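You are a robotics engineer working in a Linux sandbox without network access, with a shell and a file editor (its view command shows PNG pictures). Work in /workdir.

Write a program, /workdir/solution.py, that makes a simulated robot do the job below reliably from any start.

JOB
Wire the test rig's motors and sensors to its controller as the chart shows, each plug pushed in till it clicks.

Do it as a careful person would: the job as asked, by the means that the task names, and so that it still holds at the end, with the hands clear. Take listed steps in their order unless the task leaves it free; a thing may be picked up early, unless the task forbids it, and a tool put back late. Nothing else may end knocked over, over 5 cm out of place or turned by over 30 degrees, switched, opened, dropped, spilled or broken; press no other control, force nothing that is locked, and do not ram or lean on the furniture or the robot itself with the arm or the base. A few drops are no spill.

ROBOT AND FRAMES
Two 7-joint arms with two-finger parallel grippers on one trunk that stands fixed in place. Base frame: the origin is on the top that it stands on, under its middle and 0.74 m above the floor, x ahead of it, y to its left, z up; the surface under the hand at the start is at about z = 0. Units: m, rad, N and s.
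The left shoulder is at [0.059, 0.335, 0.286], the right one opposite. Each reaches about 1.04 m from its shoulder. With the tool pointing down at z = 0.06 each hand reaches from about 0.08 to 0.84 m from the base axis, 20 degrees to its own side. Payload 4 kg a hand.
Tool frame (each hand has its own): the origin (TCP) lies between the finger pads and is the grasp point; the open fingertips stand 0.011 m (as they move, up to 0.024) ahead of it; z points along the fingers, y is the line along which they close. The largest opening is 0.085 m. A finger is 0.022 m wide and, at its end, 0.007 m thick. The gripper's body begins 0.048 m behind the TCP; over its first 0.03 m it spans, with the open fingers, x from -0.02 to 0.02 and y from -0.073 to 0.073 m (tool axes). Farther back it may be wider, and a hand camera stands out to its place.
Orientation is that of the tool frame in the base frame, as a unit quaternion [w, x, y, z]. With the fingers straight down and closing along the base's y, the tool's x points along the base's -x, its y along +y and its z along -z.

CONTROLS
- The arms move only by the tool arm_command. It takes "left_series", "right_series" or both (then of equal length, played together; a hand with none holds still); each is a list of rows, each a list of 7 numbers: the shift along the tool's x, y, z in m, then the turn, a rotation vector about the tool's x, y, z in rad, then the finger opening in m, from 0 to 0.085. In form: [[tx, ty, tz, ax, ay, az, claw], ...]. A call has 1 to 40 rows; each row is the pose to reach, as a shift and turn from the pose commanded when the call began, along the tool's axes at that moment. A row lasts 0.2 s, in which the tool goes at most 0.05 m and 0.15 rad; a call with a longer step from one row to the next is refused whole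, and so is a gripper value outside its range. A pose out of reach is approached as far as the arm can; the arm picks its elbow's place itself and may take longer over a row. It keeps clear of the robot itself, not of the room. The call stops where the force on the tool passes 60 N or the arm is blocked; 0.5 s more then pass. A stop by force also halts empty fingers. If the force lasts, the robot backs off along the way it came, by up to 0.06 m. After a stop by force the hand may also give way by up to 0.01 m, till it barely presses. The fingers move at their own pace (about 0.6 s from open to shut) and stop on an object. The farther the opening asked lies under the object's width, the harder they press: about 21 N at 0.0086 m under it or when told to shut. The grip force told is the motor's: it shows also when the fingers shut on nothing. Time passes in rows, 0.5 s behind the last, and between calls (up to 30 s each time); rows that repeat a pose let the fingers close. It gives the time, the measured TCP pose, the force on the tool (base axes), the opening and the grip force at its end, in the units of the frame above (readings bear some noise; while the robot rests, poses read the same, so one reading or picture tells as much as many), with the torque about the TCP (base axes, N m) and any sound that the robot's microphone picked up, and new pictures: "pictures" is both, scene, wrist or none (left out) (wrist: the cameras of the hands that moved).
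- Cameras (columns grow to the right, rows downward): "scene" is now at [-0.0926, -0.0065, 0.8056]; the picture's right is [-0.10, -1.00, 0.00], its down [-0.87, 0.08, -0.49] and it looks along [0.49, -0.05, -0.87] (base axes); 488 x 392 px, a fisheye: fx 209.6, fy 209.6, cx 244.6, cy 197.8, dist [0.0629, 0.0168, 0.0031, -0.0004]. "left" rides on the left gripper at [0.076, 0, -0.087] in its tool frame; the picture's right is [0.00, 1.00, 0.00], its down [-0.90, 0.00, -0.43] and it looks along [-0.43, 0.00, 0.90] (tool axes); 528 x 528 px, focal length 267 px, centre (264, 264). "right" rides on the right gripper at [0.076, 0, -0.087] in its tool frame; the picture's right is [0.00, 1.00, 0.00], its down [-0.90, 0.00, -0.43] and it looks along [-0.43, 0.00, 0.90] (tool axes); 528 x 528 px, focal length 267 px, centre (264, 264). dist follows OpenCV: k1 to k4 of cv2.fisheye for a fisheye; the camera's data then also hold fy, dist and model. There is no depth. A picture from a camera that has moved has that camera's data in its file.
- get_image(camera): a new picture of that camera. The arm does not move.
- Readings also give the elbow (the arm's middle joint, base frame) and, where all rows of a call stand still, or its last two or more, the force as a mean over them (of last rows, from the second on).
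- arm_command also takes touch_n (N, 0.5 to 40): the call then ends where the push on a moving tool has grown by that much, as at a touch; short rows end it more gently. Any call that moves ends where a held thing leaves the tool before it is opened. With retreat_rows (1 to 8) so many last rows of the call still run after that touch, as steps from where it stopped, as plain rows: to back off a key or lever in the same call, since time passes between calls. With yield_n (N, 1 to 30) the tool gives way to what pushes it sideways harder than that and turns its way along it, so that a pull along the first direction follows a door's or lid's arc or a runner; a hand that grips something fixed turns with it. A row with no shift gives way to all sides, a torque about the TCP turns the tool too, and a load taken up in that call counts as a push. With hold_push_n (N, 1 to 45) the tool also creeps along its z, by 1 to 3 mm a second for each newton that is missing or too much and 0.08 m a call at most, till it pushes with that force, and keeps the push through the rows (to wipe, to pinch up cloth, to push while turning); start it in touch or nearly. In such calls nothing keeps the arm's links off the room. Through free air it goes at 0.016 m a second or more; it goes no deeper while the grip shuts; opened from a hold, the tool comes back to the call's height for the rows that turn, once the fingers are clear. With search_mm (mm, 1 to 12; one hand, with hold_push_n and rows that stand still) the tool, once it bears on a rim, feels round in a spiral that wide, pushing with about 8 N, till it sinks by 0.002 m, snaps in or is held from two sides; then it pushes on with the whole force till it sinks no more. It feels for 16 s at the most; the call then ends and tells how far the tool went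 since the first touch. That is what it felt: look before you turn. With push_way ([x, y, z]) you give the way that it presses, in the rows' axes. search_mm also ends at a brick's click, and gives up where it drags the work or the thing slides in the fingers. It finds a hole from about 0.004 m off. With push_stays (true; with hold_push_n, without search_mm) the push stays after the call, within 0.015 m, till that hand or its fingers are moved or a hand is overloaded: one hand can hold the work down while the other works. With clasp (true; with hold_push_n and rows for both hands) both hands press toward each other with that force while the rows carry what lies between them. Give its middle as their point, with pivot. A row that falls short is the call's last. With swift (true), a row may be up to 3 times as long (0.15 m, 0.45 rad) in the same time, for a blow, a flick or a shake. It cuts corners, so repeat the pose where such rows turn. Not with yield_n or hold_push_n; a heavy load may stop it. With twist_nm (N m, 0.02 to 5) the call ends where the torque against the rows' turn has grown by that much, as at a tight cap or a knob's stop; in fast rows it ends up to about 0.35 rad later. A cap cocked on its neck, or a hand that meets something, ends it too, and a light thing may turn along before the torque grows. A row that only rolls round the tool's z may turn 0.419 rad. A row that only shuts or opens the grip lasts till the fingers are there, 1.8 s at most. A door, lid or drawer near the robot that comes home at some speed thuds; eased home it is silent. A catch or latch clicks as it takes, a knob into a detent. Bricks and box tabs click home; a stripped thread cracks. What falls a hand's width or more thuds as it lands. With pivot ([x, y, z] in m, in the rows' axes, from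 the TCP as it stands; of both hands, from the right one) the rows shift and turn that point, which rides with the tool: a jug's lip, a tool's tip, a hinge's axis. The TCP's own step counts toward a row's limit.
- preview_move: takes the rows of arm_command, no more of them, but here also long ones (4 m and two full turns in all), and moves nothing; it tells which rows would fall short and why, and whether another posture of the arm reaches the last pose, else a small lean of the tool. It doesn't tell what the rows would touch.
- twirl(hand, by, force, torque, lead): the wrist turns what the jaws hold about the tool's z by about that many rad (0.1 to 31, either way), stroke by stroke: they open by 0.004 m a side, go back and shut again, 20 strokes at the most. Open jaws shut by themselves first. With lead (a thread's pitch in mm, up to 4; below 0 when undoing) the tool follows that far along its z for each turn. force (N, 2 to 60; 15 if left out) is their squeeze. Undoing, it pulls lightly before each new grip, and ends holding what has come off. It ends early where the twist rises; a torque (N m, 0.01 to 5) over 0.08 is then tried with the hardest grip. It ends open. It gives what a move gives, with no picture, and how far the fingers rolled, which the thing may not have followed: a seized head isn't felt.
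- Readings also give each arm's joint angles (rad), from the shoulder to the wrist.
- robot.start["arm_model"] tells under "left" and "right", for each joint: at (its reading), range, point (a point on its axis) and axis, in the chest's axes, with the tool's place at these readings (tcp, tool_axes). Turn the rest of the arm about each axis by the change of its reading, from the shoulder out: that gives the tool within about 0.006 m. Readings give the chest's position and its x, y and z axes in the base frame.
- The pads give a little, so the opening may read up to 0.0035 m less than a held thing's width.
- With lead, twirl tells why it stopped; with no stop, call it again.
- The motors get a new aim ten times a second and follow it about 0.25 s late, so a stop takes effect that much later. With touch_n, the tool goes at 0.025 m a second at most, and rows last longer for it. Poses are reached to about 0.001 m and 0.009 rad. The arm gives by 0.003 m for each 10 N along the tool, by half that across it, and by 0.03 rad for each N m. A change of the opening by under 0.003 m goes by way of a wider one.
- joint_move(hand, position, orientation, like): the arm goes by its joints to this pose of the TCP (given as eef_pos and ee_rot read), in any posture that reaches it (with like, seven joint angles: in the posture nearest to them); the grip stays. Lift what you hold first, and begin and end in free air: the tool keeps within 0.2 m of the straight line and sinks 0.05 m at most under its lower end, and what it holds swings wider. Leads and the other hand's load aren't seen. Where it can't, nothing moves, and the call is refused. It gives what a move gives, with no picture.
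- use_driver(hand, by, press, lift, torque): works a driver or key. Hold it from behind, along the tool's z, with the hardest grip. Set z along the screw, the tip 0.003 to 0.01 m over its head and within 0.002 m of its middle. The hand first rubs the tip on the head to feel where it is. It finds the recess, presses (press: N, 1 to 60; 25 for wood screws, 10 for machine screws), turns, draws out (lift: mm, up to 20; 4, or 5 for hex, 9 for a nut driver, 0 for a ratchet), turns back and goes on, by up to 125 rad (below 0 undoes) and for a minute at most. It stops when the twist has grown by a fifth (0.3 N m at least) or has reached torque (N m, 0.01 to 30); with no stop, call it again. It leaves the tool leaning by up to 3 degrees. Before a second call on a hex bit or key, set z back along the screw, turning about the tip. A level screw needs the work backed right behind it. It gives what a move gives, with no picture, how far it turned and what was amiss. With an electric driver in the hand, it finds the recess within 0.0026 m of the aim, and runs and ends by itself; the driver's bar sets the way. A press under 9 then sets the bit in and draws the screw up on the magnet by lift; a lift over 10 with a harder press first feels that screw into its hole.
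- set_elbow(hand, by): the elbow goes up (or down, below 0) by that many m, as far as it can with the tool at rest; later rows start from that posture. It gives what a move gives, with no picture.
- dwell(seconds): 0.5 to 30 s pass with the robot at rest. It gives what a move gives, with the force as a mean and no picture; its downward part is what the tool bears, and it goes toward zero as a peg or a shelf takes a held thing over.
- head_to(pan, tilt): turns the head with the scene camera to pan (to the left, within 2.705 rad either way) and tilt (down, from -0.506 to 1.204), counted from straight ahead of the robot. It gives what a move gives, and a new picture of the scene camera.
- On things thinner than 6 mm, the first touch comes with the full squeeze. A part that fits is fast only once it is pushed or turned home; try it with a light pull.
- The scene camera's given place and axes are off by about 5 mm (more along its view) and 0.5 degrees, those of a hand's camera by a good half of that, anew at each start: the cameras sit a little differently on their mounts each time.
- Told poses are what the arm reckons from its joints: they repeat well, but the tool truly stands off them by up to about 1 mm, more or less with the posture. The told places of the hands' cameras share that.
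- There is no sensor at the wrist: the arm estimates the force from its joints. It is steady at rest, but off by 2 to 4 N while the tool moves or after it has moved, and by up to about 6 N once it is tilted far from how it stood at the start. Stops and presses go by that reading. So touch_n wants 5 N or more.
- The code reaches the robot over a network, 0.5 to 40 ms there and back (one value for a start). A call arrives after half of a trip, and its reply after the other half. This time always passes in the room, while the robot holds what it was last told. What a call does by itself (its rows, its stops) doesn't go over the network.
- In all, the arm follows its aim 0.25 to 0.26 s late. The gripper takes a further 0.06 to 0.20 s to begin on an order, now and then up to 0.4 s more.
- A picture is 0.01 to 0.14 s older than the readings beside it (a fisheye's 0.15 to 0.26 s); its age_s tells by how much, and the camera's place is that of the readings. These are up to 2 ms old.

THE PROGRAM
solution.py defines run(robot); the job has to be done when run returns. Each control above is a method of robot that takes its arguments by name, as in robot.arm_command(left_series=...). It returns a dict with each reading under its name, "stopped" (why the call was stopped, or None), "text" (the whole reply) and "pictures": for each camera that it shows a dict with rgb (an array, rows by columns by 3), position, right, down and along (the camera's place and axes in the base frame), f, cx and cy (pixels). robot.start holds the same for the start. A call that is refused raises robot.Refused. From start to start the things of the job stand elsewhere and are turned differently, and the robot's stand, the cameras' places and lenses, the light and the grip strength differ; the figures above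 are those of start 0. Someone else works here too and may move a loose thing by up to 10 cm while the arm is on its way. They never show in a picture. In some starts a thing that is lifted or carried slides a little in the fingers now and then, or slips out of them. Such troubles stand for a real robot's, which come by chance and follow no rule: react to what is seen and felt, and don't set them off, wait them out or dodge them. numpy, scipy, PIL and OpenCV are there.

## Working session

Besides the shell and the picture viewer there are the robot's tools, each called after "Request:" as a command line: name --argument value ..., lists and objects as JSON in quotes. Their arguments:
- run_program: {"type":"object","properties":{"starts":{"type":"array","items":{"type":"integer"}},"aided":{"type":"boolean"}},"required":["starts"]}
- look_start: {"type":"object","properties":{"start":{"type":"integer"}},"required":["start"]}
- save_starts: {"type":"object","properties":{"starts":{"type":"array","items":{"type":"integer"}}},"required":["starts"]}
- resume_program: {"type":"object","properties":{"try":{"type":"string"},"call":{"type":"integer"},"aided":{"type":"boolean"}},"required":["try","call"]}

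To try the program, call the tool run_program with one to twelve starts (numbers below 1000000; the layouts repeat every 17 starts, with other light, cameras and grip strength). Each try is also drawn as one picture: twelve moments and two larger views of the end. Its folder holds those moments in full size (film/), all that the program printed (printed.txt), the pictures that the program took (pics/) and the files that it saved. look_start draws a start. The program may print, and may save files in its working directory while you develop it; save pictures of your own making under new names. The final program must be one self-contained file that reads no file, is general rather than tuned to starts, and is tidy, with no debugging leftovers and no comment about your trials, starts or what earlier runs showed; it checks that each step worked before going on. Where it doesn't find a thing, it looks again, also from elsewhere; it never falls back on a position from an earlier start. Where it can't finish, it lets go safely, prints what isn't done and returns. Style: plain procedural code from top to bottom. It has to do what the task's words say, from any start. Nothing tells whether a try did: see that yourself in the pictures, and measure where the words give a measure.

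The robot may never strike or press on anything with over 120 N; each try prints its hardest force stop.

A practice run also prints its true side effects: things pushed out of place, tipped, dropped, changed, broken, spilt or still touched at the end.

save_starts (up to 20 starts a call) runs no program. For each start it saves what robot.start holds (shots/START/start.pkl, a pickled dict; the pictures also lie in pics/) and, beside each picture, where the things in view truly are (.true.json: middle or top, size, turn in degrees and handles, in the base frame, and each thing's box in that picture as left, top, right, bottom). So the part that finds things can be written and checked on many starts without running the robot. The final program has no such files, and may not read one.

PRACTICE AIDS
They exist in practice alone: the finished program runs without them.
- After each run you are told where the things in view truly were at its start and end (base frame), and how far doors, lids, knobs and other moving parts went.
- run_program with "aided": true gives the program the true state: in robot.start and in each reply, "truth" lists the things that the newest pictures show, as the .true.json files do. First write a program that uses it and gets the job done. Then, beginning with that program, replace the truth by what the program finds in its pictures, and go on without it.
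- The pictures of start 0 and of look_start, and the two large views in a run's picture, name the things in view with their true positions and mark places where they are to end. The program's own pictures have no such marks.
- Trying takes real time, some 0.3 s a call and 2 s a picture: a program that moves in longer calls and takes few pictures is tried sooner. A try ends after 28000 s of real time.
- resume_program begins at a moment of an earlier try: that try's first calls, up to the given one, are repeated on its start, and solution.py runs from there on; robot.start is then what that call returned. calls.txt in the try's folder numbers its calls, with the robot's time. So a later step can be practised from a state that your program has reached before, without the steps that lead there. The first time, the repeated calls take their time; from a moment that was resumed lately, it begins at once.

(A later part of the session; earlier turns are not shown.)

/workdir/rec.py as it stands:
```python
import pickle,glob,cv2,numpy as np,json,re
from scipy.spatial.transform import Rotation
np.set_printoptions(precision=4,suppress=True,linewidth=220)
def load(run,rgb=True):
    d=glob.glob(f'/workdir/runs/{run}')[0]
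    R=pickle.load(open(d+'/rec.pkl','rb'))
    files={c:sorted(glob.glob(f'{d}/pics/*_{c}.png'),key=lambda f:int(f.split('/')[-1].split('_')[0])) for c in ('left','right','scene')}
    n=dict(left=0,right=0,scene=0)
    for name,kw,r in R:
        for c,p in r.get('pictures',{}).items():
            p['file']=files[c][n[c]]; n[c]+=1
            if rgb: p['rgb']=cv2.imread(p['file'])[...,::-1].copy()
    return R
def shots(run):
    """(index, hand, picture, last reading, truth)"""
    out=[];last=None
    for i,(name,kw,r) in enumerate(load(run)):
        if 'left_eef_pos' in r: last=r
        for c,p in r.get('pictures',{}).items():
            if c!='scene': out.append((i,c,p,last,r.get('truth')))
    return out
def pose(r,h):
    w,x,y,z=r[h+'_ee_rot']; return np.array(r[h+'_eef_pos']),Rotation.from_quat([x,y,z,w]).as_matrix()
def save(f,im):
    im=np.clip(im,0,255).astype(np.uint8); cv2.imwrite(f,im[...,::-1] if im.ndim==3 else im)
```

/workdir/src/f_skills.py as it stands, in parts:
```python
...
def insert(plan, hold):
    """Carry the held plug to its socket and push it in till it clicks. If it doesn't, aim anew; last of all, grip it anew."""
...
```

Request:
run_program --starts '[252,269,292,246,245,242,254,239,240,243,247,249]' --aided true

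```text
start 252: the program ran to its end; ended at 769 s after 377 calls; force stops 0; side effects: none; picture: runs/031_start252/film.png
truly, at the start (base frame, m): black lead middle [0.155, -0.022, 0.003]; lead plug middle [0.129, 0.198, 0.007], turned 7.0 degrees; lead plug middle [0.18, -0.242, 0.007], turned -173.0 degrees; black lead middle [0.243, 0.04, 0.003]; lead plug middle [0.248, 0.261, 0.007], turned -1.0 degrees; lead plug middle [0.239, -0.181, 0.007], turned 179.0 degrees; black lead middle [0.318, -0.141, 0.004]; lead plug middle [0.372, 0.073, 0.007], turned -21.0 degrees; lead plug middle [0.291, -0.36, 0.007], turned 175.0 degrees; black lead middle [0.315, -0.168, 0.003]; lead plug middle [0.31, 0.044, 0.007], turned -18.0 degrees; lead plug middle [0.346, -0.383, 0.007], turned -179.0 degrees; black lead middle [0.347, -0.033, 0.003]; lead plug middle [0.364, 0.187, 0.007], turned -12.0 degrees; lead plug middle [0.325, -0.252, 0.007], turned 169.0 degrees; wiring chart middle [0.639, -0.031, 0.133], turned -90.0 degrees
truly, at the end (base frame, m): black lead middle [0.289, 0.155, 0.017]; lead plug middle [0.392, 0.268, 0.036], turned -90.0 degrees; lead plug middle [0.393, 0.036, 0.036], turned -90.0 degrees; black lead middle [0.298, -0.12, 0.023]; lead plug middle [0.393, 0.003, 0.036], turned -90.0 degrees; lead plug middle [0.393, -0.262, 0.036], turned -90.0 degrees; black lead middle [0.298, -0.071, 0.015]; lead plug middle [0.394, -0.03, 0.036], turned -90.0 degrees; lead plug middle [0.394, -0.132, 0.036], turned -89.0 degrees; black lead middle [0.301, 0.105, 0.014]; lead plug middle [0.391, 0.188, 0.036], turned -89.0 degrees; lead plug middle [0.393, 0.069, 0.036], turned -89.0 degrees; black lead middle [0.297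, -0.104, 0.022]; lead plug middle [0.394, -0.063, 0.036], turned -89.0 degrees; lead plug middle [0.393, -0.197, 0.036], turned -91.0 degrees

start 269: the program ran to its end; ended at 1073 s after 573 calls; force stops 0; side effects: none; picture: runs/031_start269/film.png
truly, at the start (base frame, m): black lead middle [0.155, -0.022, 0.003]; lead plug middle [0.129, 0.198, 0.007], turned 7.0 degrees; lead plug middle [0.18, -0.242, 0.007], turned -173.0 degrees; black lead middle [0.243, 0.04, 0.003]; lead plug middle [0.248, 0.261, 0.007], turned -1.0 degrees; lead plug middle [0.239, -0.181, 0.007], turned 179.0 degrees; black lead middle [0.318, -0.141, 0.004]; lead plug middle [0.372, 0.073, 0.007], turned -21.0 degrees; lead plug middle [0.291, -0.36, 0.007], turned 175.0 degrees; black lead middle [0.315, -0.168, 0.003]; lead plug middle [0.31, 0.044, 0.007], turned -18.0 degrees; lead plug middle [0.346, -0.383, 0.007], turned -179.0 degrees; black lead middle [0.347, -0.033, 0.003]; lead plug middle [0.364, 0.187, 0.007], turned -12.0 degrees; lead plug middle [0.325, -0.252, 0.007], turned 169.0 degrees; test rig middle [0.464, 0.003, 0.043], turned -90.0 degrees
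truly, at the end (base frame, m): black lead middle [0.312, 0.112, 0.028]; lead plug middle [0.392, 0.268, 0.036], turned -88.0 degrees; lead plug middle [0.393, 0.036, 0.036], turned -90.0 degrees; black lead middle [0.301, -0.121, 0.017]; lead plug middle [0.393, 0.003, 0.036], turned -90.0 degrees; lead plug middle [0.395, -0.262, 0.036], turned -90.0 degrees; black lead middle [0.329, -0.036, 0.024]; lead plug middle [0.392, -0.031, 0.036], turned 91.0 degrees; lead plug middle [0.394, -0.132, 0.036], turned -89.0 degrees; black lead middle [0.304, 0.083, 0.016]; lead plug middle [0.392, 0.188, 0.036], turned -89.0 degrees; lead plug middle [0.393, 0.069, 0.036], turned -89.0 degrees; black lead middle [0.313, -0.087, 0.018]; lead plug middle [0.394, -0.063, 0.036], turned -91.0 degrees; lead plug middle [0.394, -0.197, 0.036], turned -90.0 degrees

start 292: the program ran to its end; ended at 591 s after 298 calls; force stops 0; side effects: none; picture: runs/031_start292/film.png
truly, at the start (base frame, m): black lead middle [0.166, 0.038, 0.003]; lead plug middle [0.202, 0.256, 0.007], turned -9.0 degrees; lead plug middle [0.129, -0.181, 0.007], turned 171.0 degrees; black lead middle [0.233, 0.103, 0.003]; lead plug middle [0.243, 0.324, 0.007], turned -3.0 degrees; lead plug middle [0.223, -0.119, 0.007], turned 177.0 degrees; black lead middle [0.269, 0.052, 0.003]; lead plug middle [0.277, 0.273, 0.007], turned -2.0 degrees; lead plug middle [0.261, -0.169, 0.007], turned 178.0 degrees; black lead middle [0.333, 0.166, 0.004]; lead plug middle [0.352, 0.386, 0.007], turned -5.0 degrees; lead plug middle [0.316, -0.054, 0.007], turned 175.0 degrees; black lead middle [0.333, 0.009, 0.004]; lead plug middle [0.344, 0.228, 0.007], turned -7.0 degrees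; lead plug middle [0.32, -0.212, 0.007], turned 175.0 degrees; wiring chart middle [0.623, 0.017, 0.133], turned -91.0 degrees
truly, at the end (base frame, m): black lead middle [0.293, 0.115, 0.029]; lead plug middle [0.362, 0.277, 0.036], turned -85.0 degrees; lead plug middle [0.365, 0.046, 0.036], turned -89.0 degrees; black lead middle [0.273, -0.115, 0.017]; lead plug middle [0.365, 0.014, 0.036], turned -89.0 degrees; lead plug middle [0.368, -0.252, 0.036], turned -89.0 degrees; black lead middle [0.279, 0.083, 0.022]; lead plug middle [0.363, 0.198, 0.036], turned -89.0 degrees; lead plug middle [0.365, 0.079, 0.036], turned -89.0 degrees; black lead middle [0.275, -0.023, 0.014]; lead plug middle [0.364, -0.019, 0.036], turned -90.0 degrees; lead plug middle [0.367, -0.122, 0.036], turned -90.0 degrees; black lead middle [0.282, -0.126, 0.019]; lead plug middle [0.365, -0.052, 0.036], turned -91.0 degrees; lead plug middle [0.368, -0.187, 0.036], turned -89.0 degrees

start 246: the program ran to its end; ended at 622 s after 314 calls; force stops 0; side effects: none; picture: runs/031_start246/film.png
truly, at the start (base frame, m): black lead middle [0.204, -0.099, 0.003]; lead plug middle [0.196, 0.122, 0.007], turned 2.0 degrees; black lead middle [0.234, 0.007, 0.003]; lead plug middle [0.24, 0.228, 0.007], turned -2.0 degrees; lead plug middle [0.228, -0.215, 0.007], turned 178.0 degrees; black lead middle [0.26, -0.111, 0.003]; lead plug middle [0.269, 0.11, 0.007], turned -2.0 degrees; black lead middle [0.308, -0.101, 0.003]; lead plug middle [0.304, 0.121, 0.007], turned 1.0 degrees; lead plug middle [0.312, -0.322, 0.007], turned -179.0 degrees; black lead middle [0.335, -0.026, 0.003]; lead plug middle [0.323, 0.195, 0.007], turned 3.0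 degrees; lead plug middle [0.347, -0.247, 0.007], turned -177.0 degrees; wiring chart middle [0.621, -0.085, 0.133], turned -95.0 degrees; test rig middle [0.436, -0.05, 0.043], turned -90.0 degrees
truly, at the end (base frame, m): black lead middle [0.268, -0.179, 0.02]; lead plug middle [0.366, -0.05, 0.036], turned -90.0 degrees; lead plug middle [0.364, -0.315, 0.036], turned -90.0 degrees; black lead middle [0.265, 0.093, 0.016]; lead plug middle [0.368, 0.215, 0.036], turned -90.0 degrees; lead plug middle [0.366, -0.017, 0.036], turned -91.0 degrees; black lead middle [0.271, -0.088, 0.02]; lead plug middle [0.365, -0.083, 0.036], turned -90.0 degrees; lead plug middle [0.365, -0.185, 0.036], turned -91.0 degrees; black lead middle [0.268, -0.141, 0.017]; lead plug middle [0.365, -0.115, 0.036], turned -91.0 degrees; lead plug middle [0.363, -0.249, 0.036], turned -92.0 degrees; black lead middle [0.273, 0.032, 0.017]; lead plug middle [0.365, 0.135, 0.036], turned -88.0 degrees; lead plug middle [0.366, 0.016, 0.036], turned -90.0 degrees

start 245: the program ran to its end; ended at 635 s after 313 calls; force stops 0; side effects: none; picture: runs/031_start245/film.png
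truly, at the start (base frame, m): black lead middle [0.122, -0.147, 0.003]; lead plug middle [0.079, 0.068, 0.007], turned 6.0 degrees; black lead middle [0.162, -0.004, 0.004]; lead plug middle [0.094, -0.215, 0.007], turned 157.0 degrees; black lead middle [0.219, -0.183, 0.004]; lead plug middle [0.235, 0.037, 0.007], turned -2.0 degrees; black lead middle [0.219, -0.097, 0.003]; lead plug middle [0.21, 0.123, 0.007], turned 2.0 degrees; black lead middle [0.291, -0.147, 0.003]; lead plug middle [0.289, -0.369, 0.007], turned 179.0 degrees; wiring chart middle [0.582, -0.175, 0.133], turned -90.0 degrees; test rig middle [0.391, -0.095, 0.043], turned -90.0 degrees
truly, at the end (base frame, m): black lead middle [0.222, -0.225, 0.021]; lead plug middle [0.319, -0.095, 0.036], turned -90.0 degrees; lead plug middle [0.319, -0.36, 0.036], turned -91.0 degrees; black lead middle [0.217, 0.052, 0.019]; lead plug middle [0.319, 0.17, 0.036], turned -89.0 degrees; lead plug middle [0.32, -0.062, 0.036], turned -90.0 degrees; black lead middle [0.205, -0.179, 0.016]; lead plug middle [0.32, -0.129, 0.036], turned -87.0 degrees; lead plug middle [0.32, -0.23, 0.036], turned -90.0 degrees; black lead middle [0.218, 0.0, 0.014]; lead plug middle [0.319, 0.09, 0.036], turned -89.0 degrees; lead plug middle [0.32, -0.03, 0.036], turned -88.0 degrees; black lead middle [0.242, -0.173, 0.019]; lead plug middle [0.32, -0.161, 0.036], turned -91.0 degrees; lead plug middle [0.319, -0.295, 0.036], turned -91.0 degrees

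start 242: the program ran to its end; ended at 758 s after 379 calls; force stops 0; side effects: none; picture: runs/031_start242/film.png
truly, at the start (base frame, m): black lead middle [0.136, 0.151, 0.003]; lead plug middle [0.127, 0.372, 0.007], turned 2.0 degrees; lead plug middle [0.145, -0.07, 0.007], turned -178.0 degrees; black lead middle [0.191, 0.169, 0.003]; lead plug middle [0.189, 0.391, 0.007], turned 0.0 degrees; lead plug middle [0.192, -0.052, 0.007], turned -180.0 degrees; black lead middle [0.231, 0.056, 0.003]; lead plug middle [0.21, 0.277, 0.007], turned 6.0 degrees; lead plug middle [0.256, -0.164, 0.007], turned -171.0 degrees; black lead middle [0.248, 0.147, 0.003]; lead plug middle [0.237, 0.369, 0.007], turned 2.0 degrees; lead plug middle [0.269, -0.073, 0.007], turned -170.0 degrees; black lead middle [0.304, 0.088, 0.003]; lead plug middle [0.304, 0.31, 0.007], turned 0.0 degrees; lead plug middle [0.303, -0.133, 0.007], turned 180.0 degrees; red divider middle [0.28, 0.732, 0.034], turned 0.0 degrees
truly, at the end (base frame, m): black lead middle [0.218, 0.248, 0.017]; lead plug middle [0.322, 0.134, 0.035], turned -90.0 degrees; black lead middle [0.226, -0.035, 0.021]; lead plug middle [0.322, 0.101, 0.036], turned -87.0 degrees; black lead middle [0.211, 0.033, 0.016]; lead plug middle [0.323, 0.069, 0.036], turned -90.0 degrees; lead plug middle [0.323, -0.034, 0.036], turned -90.0 degrees; black lead middle [0.222, 0.187, 0.014]; lead plug middle [0.321, 0.286, 0.036], turned -87.0 degrees; lead plug middle [0.322, 0.167, 0.036], turned -90.0 degrees; black lead middle [0.242, 0.021, 0.019]; lead plug middle [0.323, 0.036, 0.036], turned -91.0 degrees

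start 254: the program ran to its end; ended at 550 s after 285 calls; force stops 0; side effects: none; picture: runs/031_start254/film.png
truly, at the start (base frame, m): black lead middle [0.177, 0.103, 0.003]; lead plug middle [0.157, -0.117, 0.007], turned 175.0 degrees; black lead middle [0.226, 0.033, 0.003]; lead plug middle [0.214, 0.254, 0.007], turned 3.0 degrees; lead plug middle [0.236, -0.189, 0.007], turned -177.0 degrees; black lead middle [0.298, -0.067, 0.003]; lead plug middle [0.27, 0.153, 0.007], turned 7.0 degrees; lead plug middle [0.327, -0.286, 0.007], turned -171.0 degrees; black lead middle [0.308, 0.074, 0.004]; lead plug middle [0.292, 0.294, 0.007], turned 3.0 degrees; lead plug middle [0.352, -0.143, 0.007], turned -159.0 degrees; black lead middle [0.333, 0.009, 0.003]; lead plug middle [0.336, 0.231, 0.007], turned -1.0 degrees; lead plug middle [0.33, -0.212, 0.007], turned -179.0 degrees; wiring chart middle [0.638, -0.022, 0.133], turned -90.0 degrees; test rig middle [0.448, -0.022, 0.043], turned -87.0 degrees
truly, at the end (base frame, m): black lead middle [0.267, 0.123, 0.017]; lead plug middle [0.364, 0.239, 0.036], turned -87.0 degrees; lead plug middle [0.376, 0.008, 0.036], turned -88.0 degrees; black lead middle [0.287, -0.162, 0.019]; lead plug middle [0.376, -0.025, 0.036], turned -87.0 degrees; lead plug middle [0.389, -0.29, 0.036], turned -88.0 degrees; black lead middle [0.274, 0.059, 0.015]; lead plug middle [0.369, 0.16, 0.036], turned -87.0 degrees; lead plug middle [0.374, 0.041, 0.036], turned -87.0 degrees; black lead middle [0.322, -0.045, 0.024]; lead plug middle [0.379, -0.058, 0.036], turned -87.0 degrees; lead plug middle [0.383, -0.16, 0.036], turned -88.0 degrees; black lead middle [0.297, -0.114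, 0.018]; lead plug middle [0.38, -0.091, 0.036], turned -88.0 degrees; lead plug middle [0.386, -0.225, 0.036], turned -88.0 degrees

start 239: the program ran to its end; ended at 562 s after 290 calls; force stops 0; side effects: none; picture: runs/031_start239/film.png
truly, at the start (base frame, m): black lead middle [0.208, -0.042, 0.003]; lead plug middle [0.244, -0.259, 0.007], turned -170.0 degrees; black lead middle [0.23, 0.054, 0.004]; lead plug middle [0.244, 0.274, 0.007], turned 0.0 degrees; lead plug middle [0.186, -0.162, 0.007], turned 161.0 degrees; black lead middle [0.274, -0.02, 0.003]; lead plug middle [0.274, 0.202, 0.007], turned 0.0 degrees; lead plug middle [0.274, -0.241, 0.007], turned -180.0 degrees; black lead middle [0.31, 0.02, 0.003]; lead plug middle [0.31, 0.242, 0.007], turned 0.0 degrees; lead plug middle [0.31, -0.201, 0.007], turned -180.0 degrees; black lead middle [0.351, 0.017, 0.003]; lead plug middle [0.347, 0.238, 0.007], turned 1.0 degrees; lead plug middle [0.354, -0.205, 0.007], turned -179.0 degrees; test rig middle [0.448, 0.024, 0.043], turned -91.0 degrees; wiring chart middle [0.629, -0.028, 0.133], turned -89.0 degrees
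truly, at the end (base frame, m): black lead middle [0.276, -0.102, 0.023]; lead plug middle [0.377, 0.026, 0.036], turned -91.0 degrees; lead plug middle [0.371, -0.239, 0.036], turned -91.0 degrees; black lead middle [0.279, 0.176, 0.017]; lead plug middle [0.384, 0.291, 0.036], turned -91.0 degrees; lead plug middle [0.378, 0.059, 0.036], turned -92.0 degrees; black lead middle [0.26, -0.055, 0.017]; lead plug middle [0.377, -0.008, 0.036], turned -90.0 degrees; lead plug middle [0.373, -0.11, 0.036], turned -91.0 degrees; black lead middle [0.272, -0.072, 0.015]; lead plug middle [0.376, -0.04, 0.036], turned -93.0 degrees; lead plug middle [0.371, -0.174, 0.036], turned -93.0 degrees; black lead middle [0.295, 0.1, 0.02]; lead plug middle [0.382, 0.21, 0.036], turned -89.0 degrees; lead plug middle [0.379, 0.092, 0.036], turned -91.0 degrees

start 240: the program ran to its end; ended at 603 s after 304 calls; force stops 0; side effects: none; picture: runs/031_start240/film.png
truly, at the start (base frame, m): black lead middle [0.252, -0.086, 0.004]; lead plug middle [0.182, 0.122, 0.007], turned 15.0 degrees; lead plug middle [0.304, -0.298, 0.007], turned -165.0 degrees; black lead middle [0.215, 0.078, 0.003]; lead plug middle [0.201, -0.142, 0.007], turned 175.0 degrees; black lead middle [0.28, -0.03, 0.004]; lead plug middle [0.267, 0.187, 0.007], turned 14.0 degrees; lead plug middle [0.235, -0.244, 0.007], turned 161.0 degrees; black lead middle [0.304, 0.005, 0.003]; lead plug middle [0.309, 0.227, 0.007], turned -1.0 degrees; lead plug middle [0.298, -0.216, 0.007], turned 179.0 degrees; black lead middle [0.388, 0.148, 0.003]; lead plug middle [0.428, 0.366, 0.007], turned -11.0 degrees; lead plug middle [0.349, -0.07, 0.007], turned 170.0 degrees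; test rig middle [0.448, 0.001, 0.045], turned -90.0 degrees; cleaning caddy middle [0.38, 0.535, 0.023], turned -90.0 degrees
truly, at the end (base frame, m): black lead middle [0.294, -0.109, 0.023]; lead plug middle [0.397, 0.009, 0.036], turned -93.0 degrees; lead plug middle [0.382, -0.256, 0.036], turned -94.0 degrees; black lead middle [0.323, 0.127, 0.029]; lead plug middle [0.413, 0.273, 0.036], turned -92.0 degrees; lead plug middle [0.4, 0.041, 0.036], turned -93.0 degrees; black lead middle [0.279, -0.065, 0.016]; lead plug middle [0.396, -0.024, 0.036], turned -94.0 degrees; lead plug middle [0.39, -0.126, 0.036], turned -93.0 degrees; black lead middle [0.294, -0.08, 0.016]; lead plug middle [0.394, -0.057, 0.036], turned -94.0 degrees; lead plug middle [0.386, -0.191, 0.036], turned -94.0 degrees; black lead middle [0.309, 0.091, 0.019]; lead plug middle [0.407, 0.192, 0.036], turned -90.0 degrees; lead plug middle [0.402, 0.074, 0.036], turned -92.0 degrees

start 243: the program ran to its end; ended at 628 s after 314 calls; force stops 0; side effects: none; picture: runs/031_start243/film.png
truly, at the start (base frame, m): black lead middle [0.194, 0.157, 0.003]; lead plug middle [0.172, -0.064, 0.007], turned 174.0 degrees; black lead middle [0.257, 0.148, 0.003]; lead plug middle [0.244, -0.073, 0.007], turned 176.0 degrees; black lead middle [0.26, 0.046, 0.003]; lead plug middle [0.244, -0.175, 0.007], turned 176.0 degrees; black lead middle [0.317, -0.013, 0.003]; lead plug middle [0.319, 0.209, 0.007], turned -1.0 degrees; lead plug middle [0.314, -0.234, 0.007], turned 179.0 degrees; black lead middle [0.347, 0.07, 0.003]; lead plug middle [0.356, 0.292, 0.007], turned -2.0 degrees; lead plug middle [0.337, -0.151, 0.007], turned 178.0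 degrees; test rig middle [0.452, 0.042, 0.043], turned -89.0 degrees; wiring chart middle [0.639, 0.036, 0.133], turned -89.0 degrees; cleaning caddy middle [0.38, 0.535, 0.023], turned -90.0 degrees
truly, at the end (base frame, m): black lead middle [0.286, -0.091, 0.021]; lead plug middle [0.382, 0.041, 0.036], turned -89.0 degrees; lead plug middle [0.387, -0.224, 0.036], turned -89.0 degrees; black lead middle [0.277, 0.187, 0.016]; lead plug middle [0.376, 0.305, 0.036], turned -89.0 degrees; lead plug middle [0.381, 0.074, 0.036], turned -89.0 degrees; black lead middle [0.269, -0.046, 0.016]; lead plug middle [0.382, 0.008, 0.036], turned -89.0 degrees; lead plug middle [0.384, -0.095, 0.036], turned -89.0 degrees; black lead middle [0.306, 0.116, 0.018]; lead plug middle [0.378, 0.226, 0.036], turned -89.0 degrees; lead plug middle [0.38, 0.107, 0.036], turned -90.0 degrees; black lead middle [0.294, -0.055, 0.016]; lead plug middle [0.383, -0.025, 0.036], turned -89.0 degrees; lead plug middle [0.385, -0.159, 0.036], turned -90.0 degrees

start 247: the program ran to its end; ended at 565 s after 305 calls; force stops 0; side effects: none; picture: runs/031_start247/film.png
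truly, at the start (base frame, m): black lead middle [0.178, -0.079, 0.003]; lead plug middle [0.181, 0.143, 0.007], turned -1.0 degrees; lead plug middle [0.175, -0.3, 0.007], turned 179.0 degrees; black lead middle [0.245, 0.08, 0.003]; lead plug middle [0.246, 0.301, 0.007], turned 0.0 degrees; lead plug middle [0.243, -0.142, 0.007], turned 180.0 degrees; black lead middle [0.358, -0.076, 0.003]; lead plug middle [0.362, 0.145, 0.007], turned -1.0 degrees; lead plug middle [0.354, -0.298, 0.007], turned 179.0 degrees; black lead middle [0.293, -0.069, 0.003]; lead plug middle [0.293, 0.152, 0.007], turned 0.0 degrees; lead plug middle [0.293, -0.291, 0.007], turned 180.0 degrees; black lead middle [0.318, 0.073, 0.003]; lead plug middle [0.31, 0.294, 0.007], turned 2.0 degrees; lead plug middle [0.326, -0.149, 0.007], turned -178.0 degrees; test rig middle [0.459, 0.004, 0.043], turned -89.0 degrees
truly, at the end (base frame, m): black lead middle [0.294, -0.13, 0.019]; lead plug middle [0.389, 0.002, 0.036], turned -89.0 degrees; lead plug middle [0.394, -0.263, 0.036], turned -89.0 degrees; black lead middle [0.283, 0.148, 0.019]; lead plug middle [0.382, 0.267, 0.036], turned -88.0 degrees; lead plug middle [0.388, 0.035, 0.036], turned -89.0 degrees; black lead middle [0.306, -0.085, 0.016]; lead plug middle [0.39, -0.064, 0.036], turned -89.0 degrees; lead plug middle [0.393, -0.198, 0.036], turned -89.0 degrees; black lead middle [0.286, -0.073, 0.014]; lead plug middle [0.388, -0.031, 0.036], turned -88.0 degrees; lead plug middle [0.391, -0.133, 0.036], turned -89.0 degrees; black lead middle [0.292, 0.086, 0.018]; lead plug middle [0.385, 0.187, 0.036], turned -88.0 degrees; lead plug middle [0.387, 0.068, 0.036], turned -88.0 degrees

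start 249: the program ran to its end; ended at 674 s after 357 calls; force stops 0; side effects: none; picture: runs/031_start249/film.png
truly, at the start (base frame, m): black lead middle [0.185, -0.141, 0.003]; lead plug middle [0.196, 0.08, 0.007], turned -3.0 degrees; lead plug middle [0.174, -0.362, 0.007], turned 177.0 degrees; black lead middle [0.245, 0.024, 0.003]; lead plug middle [0.261, 0.245, 0.007], turned -4.0 degrees; lead plug middle [0.228, -0.197, 0.007], turned 176.0 degrees; black lead middle [0.286, -0.113, 0.003]; lead plug middle [0.276, 0.108, 0.007], turned 3.0 degrees; lead plug middle [0.296, -0.335, 0.007], turned -175.0 degrees; black lead middle [0.303, -0.041, 0.003]; lead plug middle [0.302, 0.18, 0.007], turned 0.0 degrees; lead plug middle [0.304, -0.263, 0.007], turned -179.0 degrees; black lead middle [0.354, -0.034, 0.003]; lead plug middle [0.36, 0.187, 0.007], turned -2.0 degrees; lead plug middle [0.347, -0.256, 0.007], turned 178.0 degrees; test rig middle [0.454, -0.064, 0.043], turned -88.0 degrees
truly, at the end (base frame, m): black lead middle [0.289, -0.199, 0.022]; lead plug middle [0.383, -0.066, 0.036], turned -88.0 degrees; lead plug middle [0.391, -0.331, 0.036], turned -89.0 degrees; black lead middle [0.276, 0.078, 0.017]; lead plug middle [0.374, 0.199, 0.036], turned -88.0 degrees; lead plug middle [0.382, -0.033, 0.036], turned -90.0 degrees; black lead middle [0.272, -0.152, 0.016]; lead plug middle [0.384, -0.099, 0.036], turned -88.0 degrees; lead plug middle [0.388, -0.202, 0.036], turned -88.0 degrees; black lead middle [0.292, 0.018, 0.016]; lead plug middle [0.376, 0.118, 0.036], turned -87.0 degrees; lead plug middle [0.381, -0.001, 0.036], turned -88.0 degrees; black lead middle [0.297, -0.157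, 0.017]; lead plug middle [0.385, -0.132, 0.036], turned -89.0 degrees; lead plug middle [0.389, -0.266, 0.036], turned -90.0 degrees
```

```bash
cd /workdir && python3 tmp/verify.py 031; cat runs/031_*/printed.txt; for r in 269 252 242; do echo == $r; python3 tmp/lg.py 031_start$r | cut -c1-250; done
```

```text
031_start239 OK  depth -71.0 res -1.0..0.7
031_start240 OK  depth -70.7 res -1.1..0.7
031_start242 OK  depth -70.6 res -0.7..0.6
031_start243 OK  depth -70.5 res -0.5..0.5
031_start245 OK  depth -71.5 res -0.6..0.5
031_start246 OK  depth -70.7 res -1.6..0.8
031_start247 OK  depth -70.6 res -1.1..0.6
031_start249 OK  depth -71.3 res -0.7..0.7
031_start252 OK  depth -71.0 res -1.3..0.9
031_start254 OK  depth -71.3 res -0.9..0.6
031_start269 OK  depth -70.8 res -1.3..0.5
031_start292 OK  depth -71.1 res -1.4..0.7
== 269
dragged [0, 0]
#29 insert left [.324 -.252] -1.75 p .08 r . s -.198 c .049 T | 11/10 | cl .4 | p.08T | ok
#54 shift right [.368 .18] 1.43 p . r -.42 s -.063 c .99 T [.308 .18] 1.77 | tot [27.9 27.9] .91 . | gap 0.0165 tips 0.0071
#69 insert right [.307 .178] 1.80 p .08 r . s -.063 c . T | tot [31.6 31.6] 1. . | p.415T | ok | CHECK . | dragged [0, 0]
#94 insert right [.294 .041] 1.15 p .08 r . s .187 c 1.40 T | cl .267 | p-.6T | ok
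#120 insert left [.281 -.192] -1.45 p .08 r . s .069 c .366 T | tot [20.0 26.8] .83 . | cl .393 | fit 1.20 .08 3.0 | p1.57T | ok | CHECK . | dragged [2, 0]
#145 insert left [.265 -.076] -2.43 p .08 r . s .267 c 2.33 T | cl .67 | gap 0.0132 tips 0.0047 | righting 1 T | cl .357 | gap 0.0083 tips 0.0047 | *thud* | dragged [2, 0]
#172 insert left [.257 -.169] -2.29 p .08 r . s -.133 c 3.4 T | cl .65 | gap 0.0129 tips 0.0050 | righting -1 T | cl .384 | gap 0.0083 tips 0.0049 | dragged [2, 0]
#200 insert left [.232 -.234] -1.99 p .08 r . s -.133 c 2.19 T | cl .59 | p-.419T | ok
#223 shift right [.377 .118] 1.06 p . r -.33 s -.03 c .78 T [.317 .118] 1.28 | tot [14.6 19.6] 12.0 . | gap 0.0135 tips 0.0078
#240 insert right [.318 .136] 1.69 p .08 r . s -.03 c . T | tot [19.2 23.0] 12.0 . | gap 0.0132 tips 0.0054 | righting 1 T | gap 0.0079 tips 0.0038 | *out of reach*(row 5: joint 5, 6 at its end (1 is at the shoulder); short by 0.007 m | HOOKED [.244 
#275 insert right [.208 .121] 2.39 p .08 r . s -.03 c . T | tot [22.9 23.3] 10.3 -. | gap 0.0129 tips 0.0040 | righting -1 T | gap 0.0079 tips 0.0049
#306 insert right [.323 .132] 1.60 p .08 r . s -.03 c . T | 6/5 | tot [19.1 19.9] 12.0 . | gap 0.0132 tips 0.0053 | righting 1 T | gap 0.0083 tips 0.0046 | *out of reach*(row 5: joint 5, 6 at its end (1 is at the shoulder); short by 0.012 m | HOOKED 
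#339 insert right [.227 .108] 2.54 p .08 r . s -.03 c .125 T | tot [20.0 23.8] 12.0 . | cl .17 | gap 0.0129 tips 0.0047 | righting -1 T | cl .4 | gap 0.0079 tips 0.0049
#375 insert right [.316 .098] 1.98 p .08 r . s -.03 c . T | tot [18.3 22.0] 12.0 . | gap 0.0132 tips 0.0047 | righting 1 T | gap 0.0079 tips 0.0035 | *thud*
#402 insert right [.213 .07] 2.90 p .08 r . s -.03 c .098 T | tot [18.4 23.5] 12.0 . | gap 0.0132 tips 0.0056 | righting -1 T | cl .277 | gap 0.0083 tips 0.0047
#430 insert right [.295 .098] 1.99 p .08 r . s -.03 c . T | tot [17.9 20.2] 12.0 . | gap 0.0191 tips 0.0053 | righting 1 F | fit .2 .12 3.9 | p-.145F | s-2.34 | ok | CHECK . | dragged [2, 0]
#465 insert right [.129 .197] 1.71 p .08 r . s .267 c 5.2 T | p.029T | ok
#493 insert left [.181 -.073] -1.74 p .08 r . s .036 c . T | tot [27.8 29.0] .489 . | p-.094T | ok | CHECK . | dragged [2, 0]
#514 insert left [.228 -.186] -1.57 p .08 r . s -.263 c 5.3 T | p-.142T | ok
#537 insert right [.255 .113] 1.54 p .08 r . s .002 c .384 T | 2/1 | tot [] .86 . | cl .4 | fit 4.4 -.04 4.1 | touch T [-1.30 0. -.1] | felt -.27 | p.039T | ok
== 252
REFUSED joint_move it found no way there; nothing moved | REFUSED joint_move it found no way there; nothing moved | dragged [0, 0]
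#31 insert left [.327 -.25] -1.78 p .08 r . s -.202 c .027 T | cl .4 | p-1.26T | ok
#55 shift right [.364 .18] 1.45 p . r -.33 s -.068 c .65 T [.304 .18] 1.77 | tot [26.6 26.6] .9 -. | gap 0.0167 tips 0.0055
#69 insert right [.305 .177] 1.81 p .08 r . s -.068 c . T | tot [31.1 31.1] 1.08 . | p-1.17T | ok | CHECK . | dragged [0, 0]
#90 insert right [.31 .044] 1.31 p .08 r . s .183 c 1. T | rim 10.8 | s.327 | ok
#114 insert left [.296 -.192] -1.39 p .08 r . s .065 c .51 T | tot [27.2 28.3] .79 . | cl 1.40
#120 shift left [.292 -.19] -1.46 by:boot p .08 r . s .065 c 1.19 T [.112 -.115] -2.64 | tot [31.6 31.6] .79 . | cl .4 | gap 0.0037 tips 0.0070 | carry stopped [.289 -.136 .053] .003 [4.6 -4.1 .1]
#135 insert left [.292 -.198] -1.45 p .08 r . s .065 c 1.04 T | tot [27.0 27.0] .89 . | cl 1.31
#141 shift left [.28 .008 .002] -1.67 by:cable turn:. p . r . s .065 c 1.46 T [.306 -.106] -1.74 | tot [26.9 26.9] .85 . | gap 0.0031 tips 0.0005
#156 shift right [.284 -.106] 1.53 by:boot p .08 r . s .065 c .99 T [.329 -.106] 1.29 | tot [21.2 21.2] 12.0 . | cl .4 | *out of reach*(row 5: joint 1 at its end (1 is at the shoulder); short by 0.028 m an | POSTURE right [2.27 -.428 1.22 1.21 -2.18 
#179 shift left [.302 .041 .002] -1.39 by:cable turn:. p . r . s .065 c 1.27 T [.283 .046] -1.57 | tot [27.3 27.3] 1.86 . | gap 0.0027 tips 0.0008
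#193 insert left [.28 .04] -1.12 p .08 r . s .065 c . T | tot [25.8 25.8] 2.80 . | p-1.58T | ok | CHECK . | dragged [0, 0]
#215 insert left [.279 -.346] -1.51 p .08 r . s -.137 c 3.1 T | p-.18T | ok
#238 shift right [.367 .105] 1.13 p . r -.33 s -.035 c .88 T [.352 .15] 1.21 | tot [28.0 28.0] 1.59 . | gap 0.0163 tips 0.0054
#253 insert right [.353 .149] 1.19 p .08 r . s -.035 c . T | tot [31.4 31.4] 1.34 . | p-.198T | ok | CHECK . | dragged [0, 0]
#277 insert right [.129 .197] 1.71 p .08 r . s .264 c 5.2 T | p.48T | ok
#300 insert left [.184 -.072] -1.71 p .08 r . s .031 c . T | tot [28.2 28.9] .54 . | p-1.08T | ok | CHECK . | dragged [0, 0]
#323 insert left [.236 -.178] -1.62 p .08 r . s -.267 c 5.4 T | cl .329 | p1.33F | s.033 | ok
#347 insert right [.224 .092] 1.56 p .08 r . s -.002 c . T | tot [] .65 . | p-.285T | ok
== 242
dragged [0, 0]
#29 shift left [.303 -.134] -1.57 p . r .42 s -.197 c .116 T [.198 -.149] -2.08 | gap 0.0168 tips 0.0069 | dragged [0, 0]
#53 insert left [.201 -.142] -2.05 p .08 r . s -.197 c -.324 T | board [-.51 2.14] 11.5 | p.069T | ok
#75 insert right [.298 .265] 1.21 p .18 r . s -.064 c .06 T | board [-.374 .485] 8.7 | tot [13.2 27.6] 1.82 . | p-.391T | ok | CHECK . | dragged [0, 0]
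#99 insert right [.236 .364] 1.65 p .08 r . s .189 c 1.21 T | p.109T | ok | *blocked* | POSTURE right [-.66 .431 -1.83 1.23 -2.19 -1.60 -.86] | joint_move stopped=None | the right upper arm leant on something, up to 13 N | hardest press of base, trun
#127 insert left [.27 -.079] -1.34 p .08 r . s .069 c . T | tot [28.7 28.7] .71 . | p1.12T | ok | CHECK . | dragged [0, 0]
#149 insert left [.258 -.158] -1.37 p .08 r . s -.131 c 2.81 T | board [-.69 .472] 9.2 | p.63T | ok
#173 insert right [.215 .284] 1.66 p .08 r . s -.03 c .179 T | board [1.31 2.47] 9.0 | tot [26.4 28.3] 1.08 . | cl 1.24
#179 shift right [.211 .276] 1.63 by:boot p .08 r . s -.03 c .84 T [.241 .216] 1.19 | tot [27.5 29.6] 1.80 . | cl .268 | gap 0.0049 tips 0.0061 | carry stopped [.233 .19 .059] .002 [.8 5.2 -1.70]
#197 insert right [.227 .27] 1.22 p .08 r . s -.03 c .161 T | tot [29.4 29.4] 1.79 . | cl .463 | fit 4.6 -.1 4.0 | touch T [-1.90 .4 -1.90] | felt -1.04 | p-.73T | ok | CHECK . | dragged [0, 0]
#222 insert left [.17 -.052] -1.28 p .08 r . s -.262 c 5.7 T | cl .2 | p.82T | ok
#247 insert right [.16 .192] 1.56 p .08 r . s .003 c .25 T | tot [24.4 26.5] 1.08 . | cl .277 | p-.5T | ok | CHECK . | dragged [0, 0]
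#269 shift right [.122 .216 .002] 1.58 by:cable turn:. p . r . s .268 c 5.9 T [.17 .308] 2.21 | gap 0.0032 tips 0.0005 | dragged [0, 0]
#285 insert right [.149 .302] 2.49 p .3 r . s .268 c 3.5 T | *blocked* | dragged [0, 0]
#293 insert right [.15 .302] 2.49 p .3 r . s .268 c 4.2 T | no reach shift right [.15 .302] yaw:2.49 sure:.85 by:boot} .08 . right..(row 1: the arm would meet the other arm; short by | no reach shift right [.15 .302] yaw:2.49 sure:.85 by:boot} . . ri
#309 insert right [.195 .327] 2.17 p .3 r . s .268 c 3.3 T | fit -.8 .14 4.4 | unfit hold .141 | fit 1.00 .14 4.4 | touch T [-2. .8 -1.10] | felt -.323 | p.001T | ok
#346 insert left [.146 -.006] -1.69 p .08 r . s .036 c .205 T | tot [] .78 . | cl .304 | p.47T | ok
```

```bash
cd /workdir && grep -h -B2 -A2 -E "leant|blocked" runs/031_start242/log.txt | cut -c1-420; echo; grep -c -E "leant" runs/0[23]*/log.txt | grep -v ":0"; grep -h -o -E "the [a-z ]+ leant on [a-z ]+, up to [0-9]+ N" runs/0[23]*/log.txt | sort | uniq -c; grep -c "blocked" runs/0[23]*/log.txt | grep -v ":0"
```

```text
#123 t259 survey 7 of 7
#123 t259 totals [28.694 28.694] 0.7077 0.0000
#124 arm_command stopped=stopped in row 15 (right hand): the arm was blocked (upper arm on something outside); the commanded pose is now the measured one | the right upper arm leant on something, up to 58 N | hardest press of base, trunk or arm so far: 53 N | stopped in row 15 (right hand): the arm was blocked (upper arm on something outside); the commanded pose is now the measured one
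#124 t267 POSTURE right [-0.661  0.431 -1.826  1.234 -2.192 -1.602 -0.862]
#125 joint_move stopped=None | the right upper arm leant on something, up to 13 N | hardest press of base, trunk or arm so far: 53 N
#126 arm_command stopped=None | hardest press of base, trunk or arm so far: 53 N
#127 t273 PLAN insert left {at:[ 0.2697 -0.0794  0.0065] yaw:-1.3444 sure:0.9830} p 0.0800 r 0.0000 socket 0.0691 cost 0.0000 True None
--
#284 arm_command stopped=None | hardest press of base, trunk or arm so far: 53 N
#285 t585 PLAN insert right {at:[0.1492 0.3018 0.0065] yaw:2.4912 sure:0.8407} p 0.3000 r 0.0000 socket 0.2683 cost 3.4626 True None
#286 arm_command stopped=stopped in row 4 (right hand): the arm was blocked (upper arm on something outside); the commanded pose is now the measured one | the right upper arm leant on something, up to 68 N | hardest press of base, trunk or arm so far: 67 N | stopped in row 4 (right hand): the arm was blocked (upper arm on something outside); the commanded pose is now the measured one
#287 arm_command stopped=None | hardest press of base, trunk or arm so far: 67 N
#288 t594 board [-1.8755  1.1003] 1.2311
--
#292 t600 no reach shift right {at:[0.1501 0.3018 0.0065] yaw:2.4912 sure:0.8514 by:boot} 0.0000 0.0000 right hand would fall short: row 1, 2, 3, 4, 5 (row 1: the arm would meet the other arm; short by 0.05 m and 0.157 rad; another posture of the arm reaches the last pose)
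#293 t600 PLAN insert right {at:[0.1501 0.3018 0.0065] yaw:2.4912 sure:0.8514} p 0.3000 r 0.0000 socket 0.2683 cost 4.2344 True None
#294 arm_command stopped=None | the right upper arm leant on something, up to 40 N | hardest press of base, trunk or arm so far: 67 N
#295 t606 close look {at:[0.1487 0.305  0.0065] yaw:2.4312 sure:0.9303} 0.9518
#296 arm_command stopped=None | hardest press of base, trunk or arm so far: 67 N

runs/026_start139/log.txt:7
runs/029_start166/log.txt:15
runs/029_start174/log.txt:3
runs/031_start242/log.txt:4
      1 the right forearm leant on something, up to 141 N
      1 the right forearm leant on something, up to 149 N
      1 the right forearm leant on something, up to 18 N
      1 the right forearm leant on something, up to 22 N
      1 the right forearm leant on something, up to 26 N
      1 the right forearm leant on something, up to 33 N
      1 the right forearm leant on something, up to 46 N
      1 the right forearm leant on something, up to 49 N
      1 the right forearm leant on something, up to 50 N
      1 the right forearm leant on something, up to 56 N
      1 the right forearm leant on something, up to 61 N
      2 the right forearm leant on something, up to 63 N
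      1 the right forearm leant on something, up to 64 N
      1 the right forearm leant on something, up to 66 N
      2 the right upper arm leant on something, up to 13 N
      1 the right upper arm leant on something, up to 20 N
      1 the right upper arm leant on something, up to 25 N
      1 the right upper arm leant on something, up to 27 N
      1 the right upper arm leant on something, up to 28 N
      1 the right upper arm leant on something, up to 40 N
      1 the right upper arm leant on something, up to 51 N
      1 the right upper arm leant on something, up to 52 N
      1 the right upper arm leant on something, up to 56 N
      1 the right upper arm leant on something, up to 57 N
      1 the right upper arm leant on something, up to 58 N
      1 the right upper arm leant on something, up to 64 N
      1 the right upper arm leant on something, up to 68 N
runs/020_start46/log.txt:1
runs/026_start139/log.txt:4
runs/029_start166/log.txt:10
runs/029_start174/log.txt:2
runs/031_start242/log.txt:2
```

```bash
cd /workdir && python3 - <<'E'
import sys; sys.path.insert(0,'/workdir')
from rec import *
for run in ('020_start46','026_start139','029_start174','031_start242','029_start166'):
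    R=load(run,False); print(run,int(run.split('start')[1])%17)
    for i,(n,kw,r) in enumerate(R):
        t=r.get('text','')
        if 'leant' in t or 'blocked' in t:
            m=re.search(r'the [a-z ]+ leant on [a-z ]+, up to [0-9]+ N',t)
            print('  ',i,n,[k for k in kw if 'series' in k],m and m.group(0)[4:], 'tcp',np.round(r['right_eef_pos'],3),'elbow',np.round(r['right_elbow'],3),np.round(r['right_joint angles'],2))
E
```

```text
020_start46 12
   32 arm_command ['left_series'] None tcp [ 0.55  -0.239  0.58 ] elbow [ 0.075 -0.346  0.706] [-0.47  0.06 -0.83  1.17 -2.86 -1.26 -0.34]
026_start139 3
   319 arm_command ['right_series'] right upper arm leant on something, up to 28 N tcp [ 0.403 -0.367  0.03 ] elbow [ 0.285 -0.484  0.606] [-0.57  0.72 -0.71  2.24 -2.   -0.54 -1.66]
   320 arm_command ['right_series'] right upper arm leant on something, up to 20 N tcp [ 0.402 -0.367  0.03 ] elbow [ 0.285 -0.484  0.606] [-0.57  0.72 -0.7   2.24 -2.   -0.54 -1.66]
   321 arm_command ['right_series'] right upper arm leant on something, up to 52 N tcp [ 0.401 -0.368  0.037] elbow [ 0.278 -0.484  0.611] [-0.59  0.7  -0.72  2.24 -2.03 -0.56 -1.63]
   323 arm_command ['right_series'] right upper arm leant on something, up to 51 N tcp [ 0.403 -0.363  0.06 ] elbow [ 0.26  -0.484  0.622] [-0.63  0.65 -0.8   2.22 -2.13 -0.61 -1.53]
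   324 arm_command ['right_series'] right upper arm leant on something, up to 56 N tcp [ 0.401 -0.364  0.058] elbow [ 0.26  -0.484  0.622] [-0.63  0.65 -0.79  2.23 -2.12 -0.6  -1.54]
   325 arm_command ['right_series'] right upper arm leant on something, up to 64 N tcp [ 0.4   -0.36   0.067] elbow [ 0.253 -0.484  0.627] [-0.64  0.64 -0.83  2.22 -2.17 -0.63 -1.5 ]
   326 arm_command ['right_series'] right upper arm leant on something, up to 13 N tcp [ 0.368 -0.348  0.067] elbow [ 0.243 -0.467  0.639] [-0.61  0.58 -0.81  2.32 -2.14 -0.56 -1.59]
029_start174 4
   52 arm_command ['right_series'] right upper arm leant on something, up to 25 N tcp [ 0.531 -0.224  0.553] elbow [ 0.128 -0.44   0.686] [-0.92  0.33 -1.78  1.27 -2.39 -1.39 -0.58]
   137 arm_command ['right_series'] right upper arm leant on something, up to 57 N tcp [ 0.508 -0.192  0.535] elbow [ 0.193 -0.445  0.668] [-0.64  0.44 -1.84  1.26 -2.18 -1.62 -0.91]
   138 joint_move [] right upper arm leant on something, up to 27 N tcp [ 0.45 -0.22  0.42] elbow [ 0.17  -0.358  0.691] [-0.19  0.28 -0.68  1.23 -2.96 -1.69 -0.44]
031_start242 4
   124 arm_command ['right_series'] right upper arm leant on something, up to 58 N tcp [ 0.515 -0.197  0.545] elbow [ 0.186 -0.445  0.671] [-0.66  0.43 -1.83  1.23 -2.19 -1.6  -0.86]
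   125 joint_move [] right upper arm leant on something, up to 13 N tcp [ 0.45  -0.22   0.421] elbow [ 0.17  -0.359  0.691] [-0.2   0.28 -0.69  1.23 -2.96 -1.69 -0.44]
   286 arm_command ['right_series'] right upper arm leant on something, up to 68 N tcp [ 0.502 -0.17   0.535] elbow [ 0.109 -0.433  0.691] [-1.01  0.29 -1.9   1.4  -2.44 -1.28 -0.52]
   294 arm_command ['right_series'] right upper arm leant on something, up to 40 N tcp [0.151 0.299 0.09 ] elbow [ 0.332 -0.045  0.435] [ 0.83  1.22 -1.22  1.19 -2.2  -1.15  0.62]
029_start166 13
   250 arm_command ['left_series'] right forearm leant on something, up to 141 N tcp [-0.885 -0.468  0.227] elbow [-0.301 -0.542  0.338] [ 0.5  -1.43 -1.95  0.98 -2.96  0.57 -0.75]
   251 arm_command ['left_series'] right forearm leant on something, up to 149 N tcp [-0.848 -0.388  0.511] elbow [-0.259 -0.54   0.464] [ 0.55 -1.12 -1.83  1.05 -2.98  0.42 -0.82]
   252 arm_command ['left_series'] right forearm leant on something, up to 18 N tcp [-0.848 -0.388  0.513] elbow [-0.259 -0.54   0.463] [ 0.55 -1.12 -1.82  1.05 -2.99  0.42 -0.82]
   253 arm_command ['left_series'] right forearm leant on something, up to 26 N tcp [-0.848 -0.385  0.514] elbow [-0.259 -0.54   0.462] [ 0.55 -1.13 -1.82  1.05 -3.    0.42 -0.83]
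   254 arm_command ['left_series'] right forearm leant on something, up to 33 N tcp [-0.847 -0.385  0.516] elbow [-0.26  -0.54   0.461] [ 0.55 -1.13 -1.81  1.06 -3.    0.42 -0.84]
   255 arm_command ['right_series'] right forearm leant on something, up to 49 N tcp [-0.848 -0.386  0.509] elbow [-0.26  -0.54   0.462] [ 0.55 -1.12 -1.82  1.06 -2.98  0.44 -0.84]
   256 joint_move [] right forearm leant on something, up to 66 N tcp [-0.845 -0.367  0.513] elbow [-0.259 -0.54   0.463] [ 0.55 -1.12 -1.8   1.07 -2.97  0.39 -0.83]
   257 arm_command ['right_series'] right forearm leant on something, up to 46 N tcp [-0.842 -0.364  0.514] elbow [-0.259 -0.54   0.463] [ 0.55 -1.12 -1.79  1.08 -2.97  0.4  -0.83]
   258 joint_move [] right forearm leant on something, up to 63 N tcp [-0.832 -0.33   0.521] elbow [-0.255 -0.54   0.469] [ 0.55 -1.1  -1.78  1.1  -2.95  0.31 -0.83]
   259 arm_command ['right_series'] right forearm leant on something, up to 63 N tcp [-0.83  -0.321  0.52 ] elbow [-0.256 -0.54   0.468] [ 0.55 -1.11 -1.76  1.1  -2.96  0.3  -0.84]
   260 joint_move [] right forearm leant on something, up to 64 N tcp [-0.804 -0.269  0.539] elbow [-0.245 -0.54   0.485] [ 0.57 -1.06 -1.75  1.11 -2.93  0.13 -0.86]
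   261 arm_command ['right_series'] right forearm leant on something, up to 56 N tcp [-0.8   -0.262  0.542] elbow [-0.245 -0.54   0.485] [ 0.57 -1.06 -1.74  1.12 -2.93  0.12 -0.86]
   262 joint_move [] right forearm leant on something, up to 61 N tcp [-0.785 -0.235  0.536] elbow [-0.243 -0.54   0.488] [ 0.57 -1.05 -1.74  1.13 -2.92  0.04 -0.87]
   263 arm_command ['right_series'] right forearm leant on something, up to 50 N tcp [-0.783 -0.23   0.535] elbow [-0.243 -0.54   0.49 ] [ 0.57 -1.05 -1.74  1.14 -2.91  0.04 -0.88]
   264 joint_move [] right forearm leant on something, up to 22 N tcp [ 0.52 -0.16  0.46] elbow [ 0.277 -0.319  0.646] [ 0.08  0.55 -0.7   0.71 -2.76 -1.96 -0.56]
```

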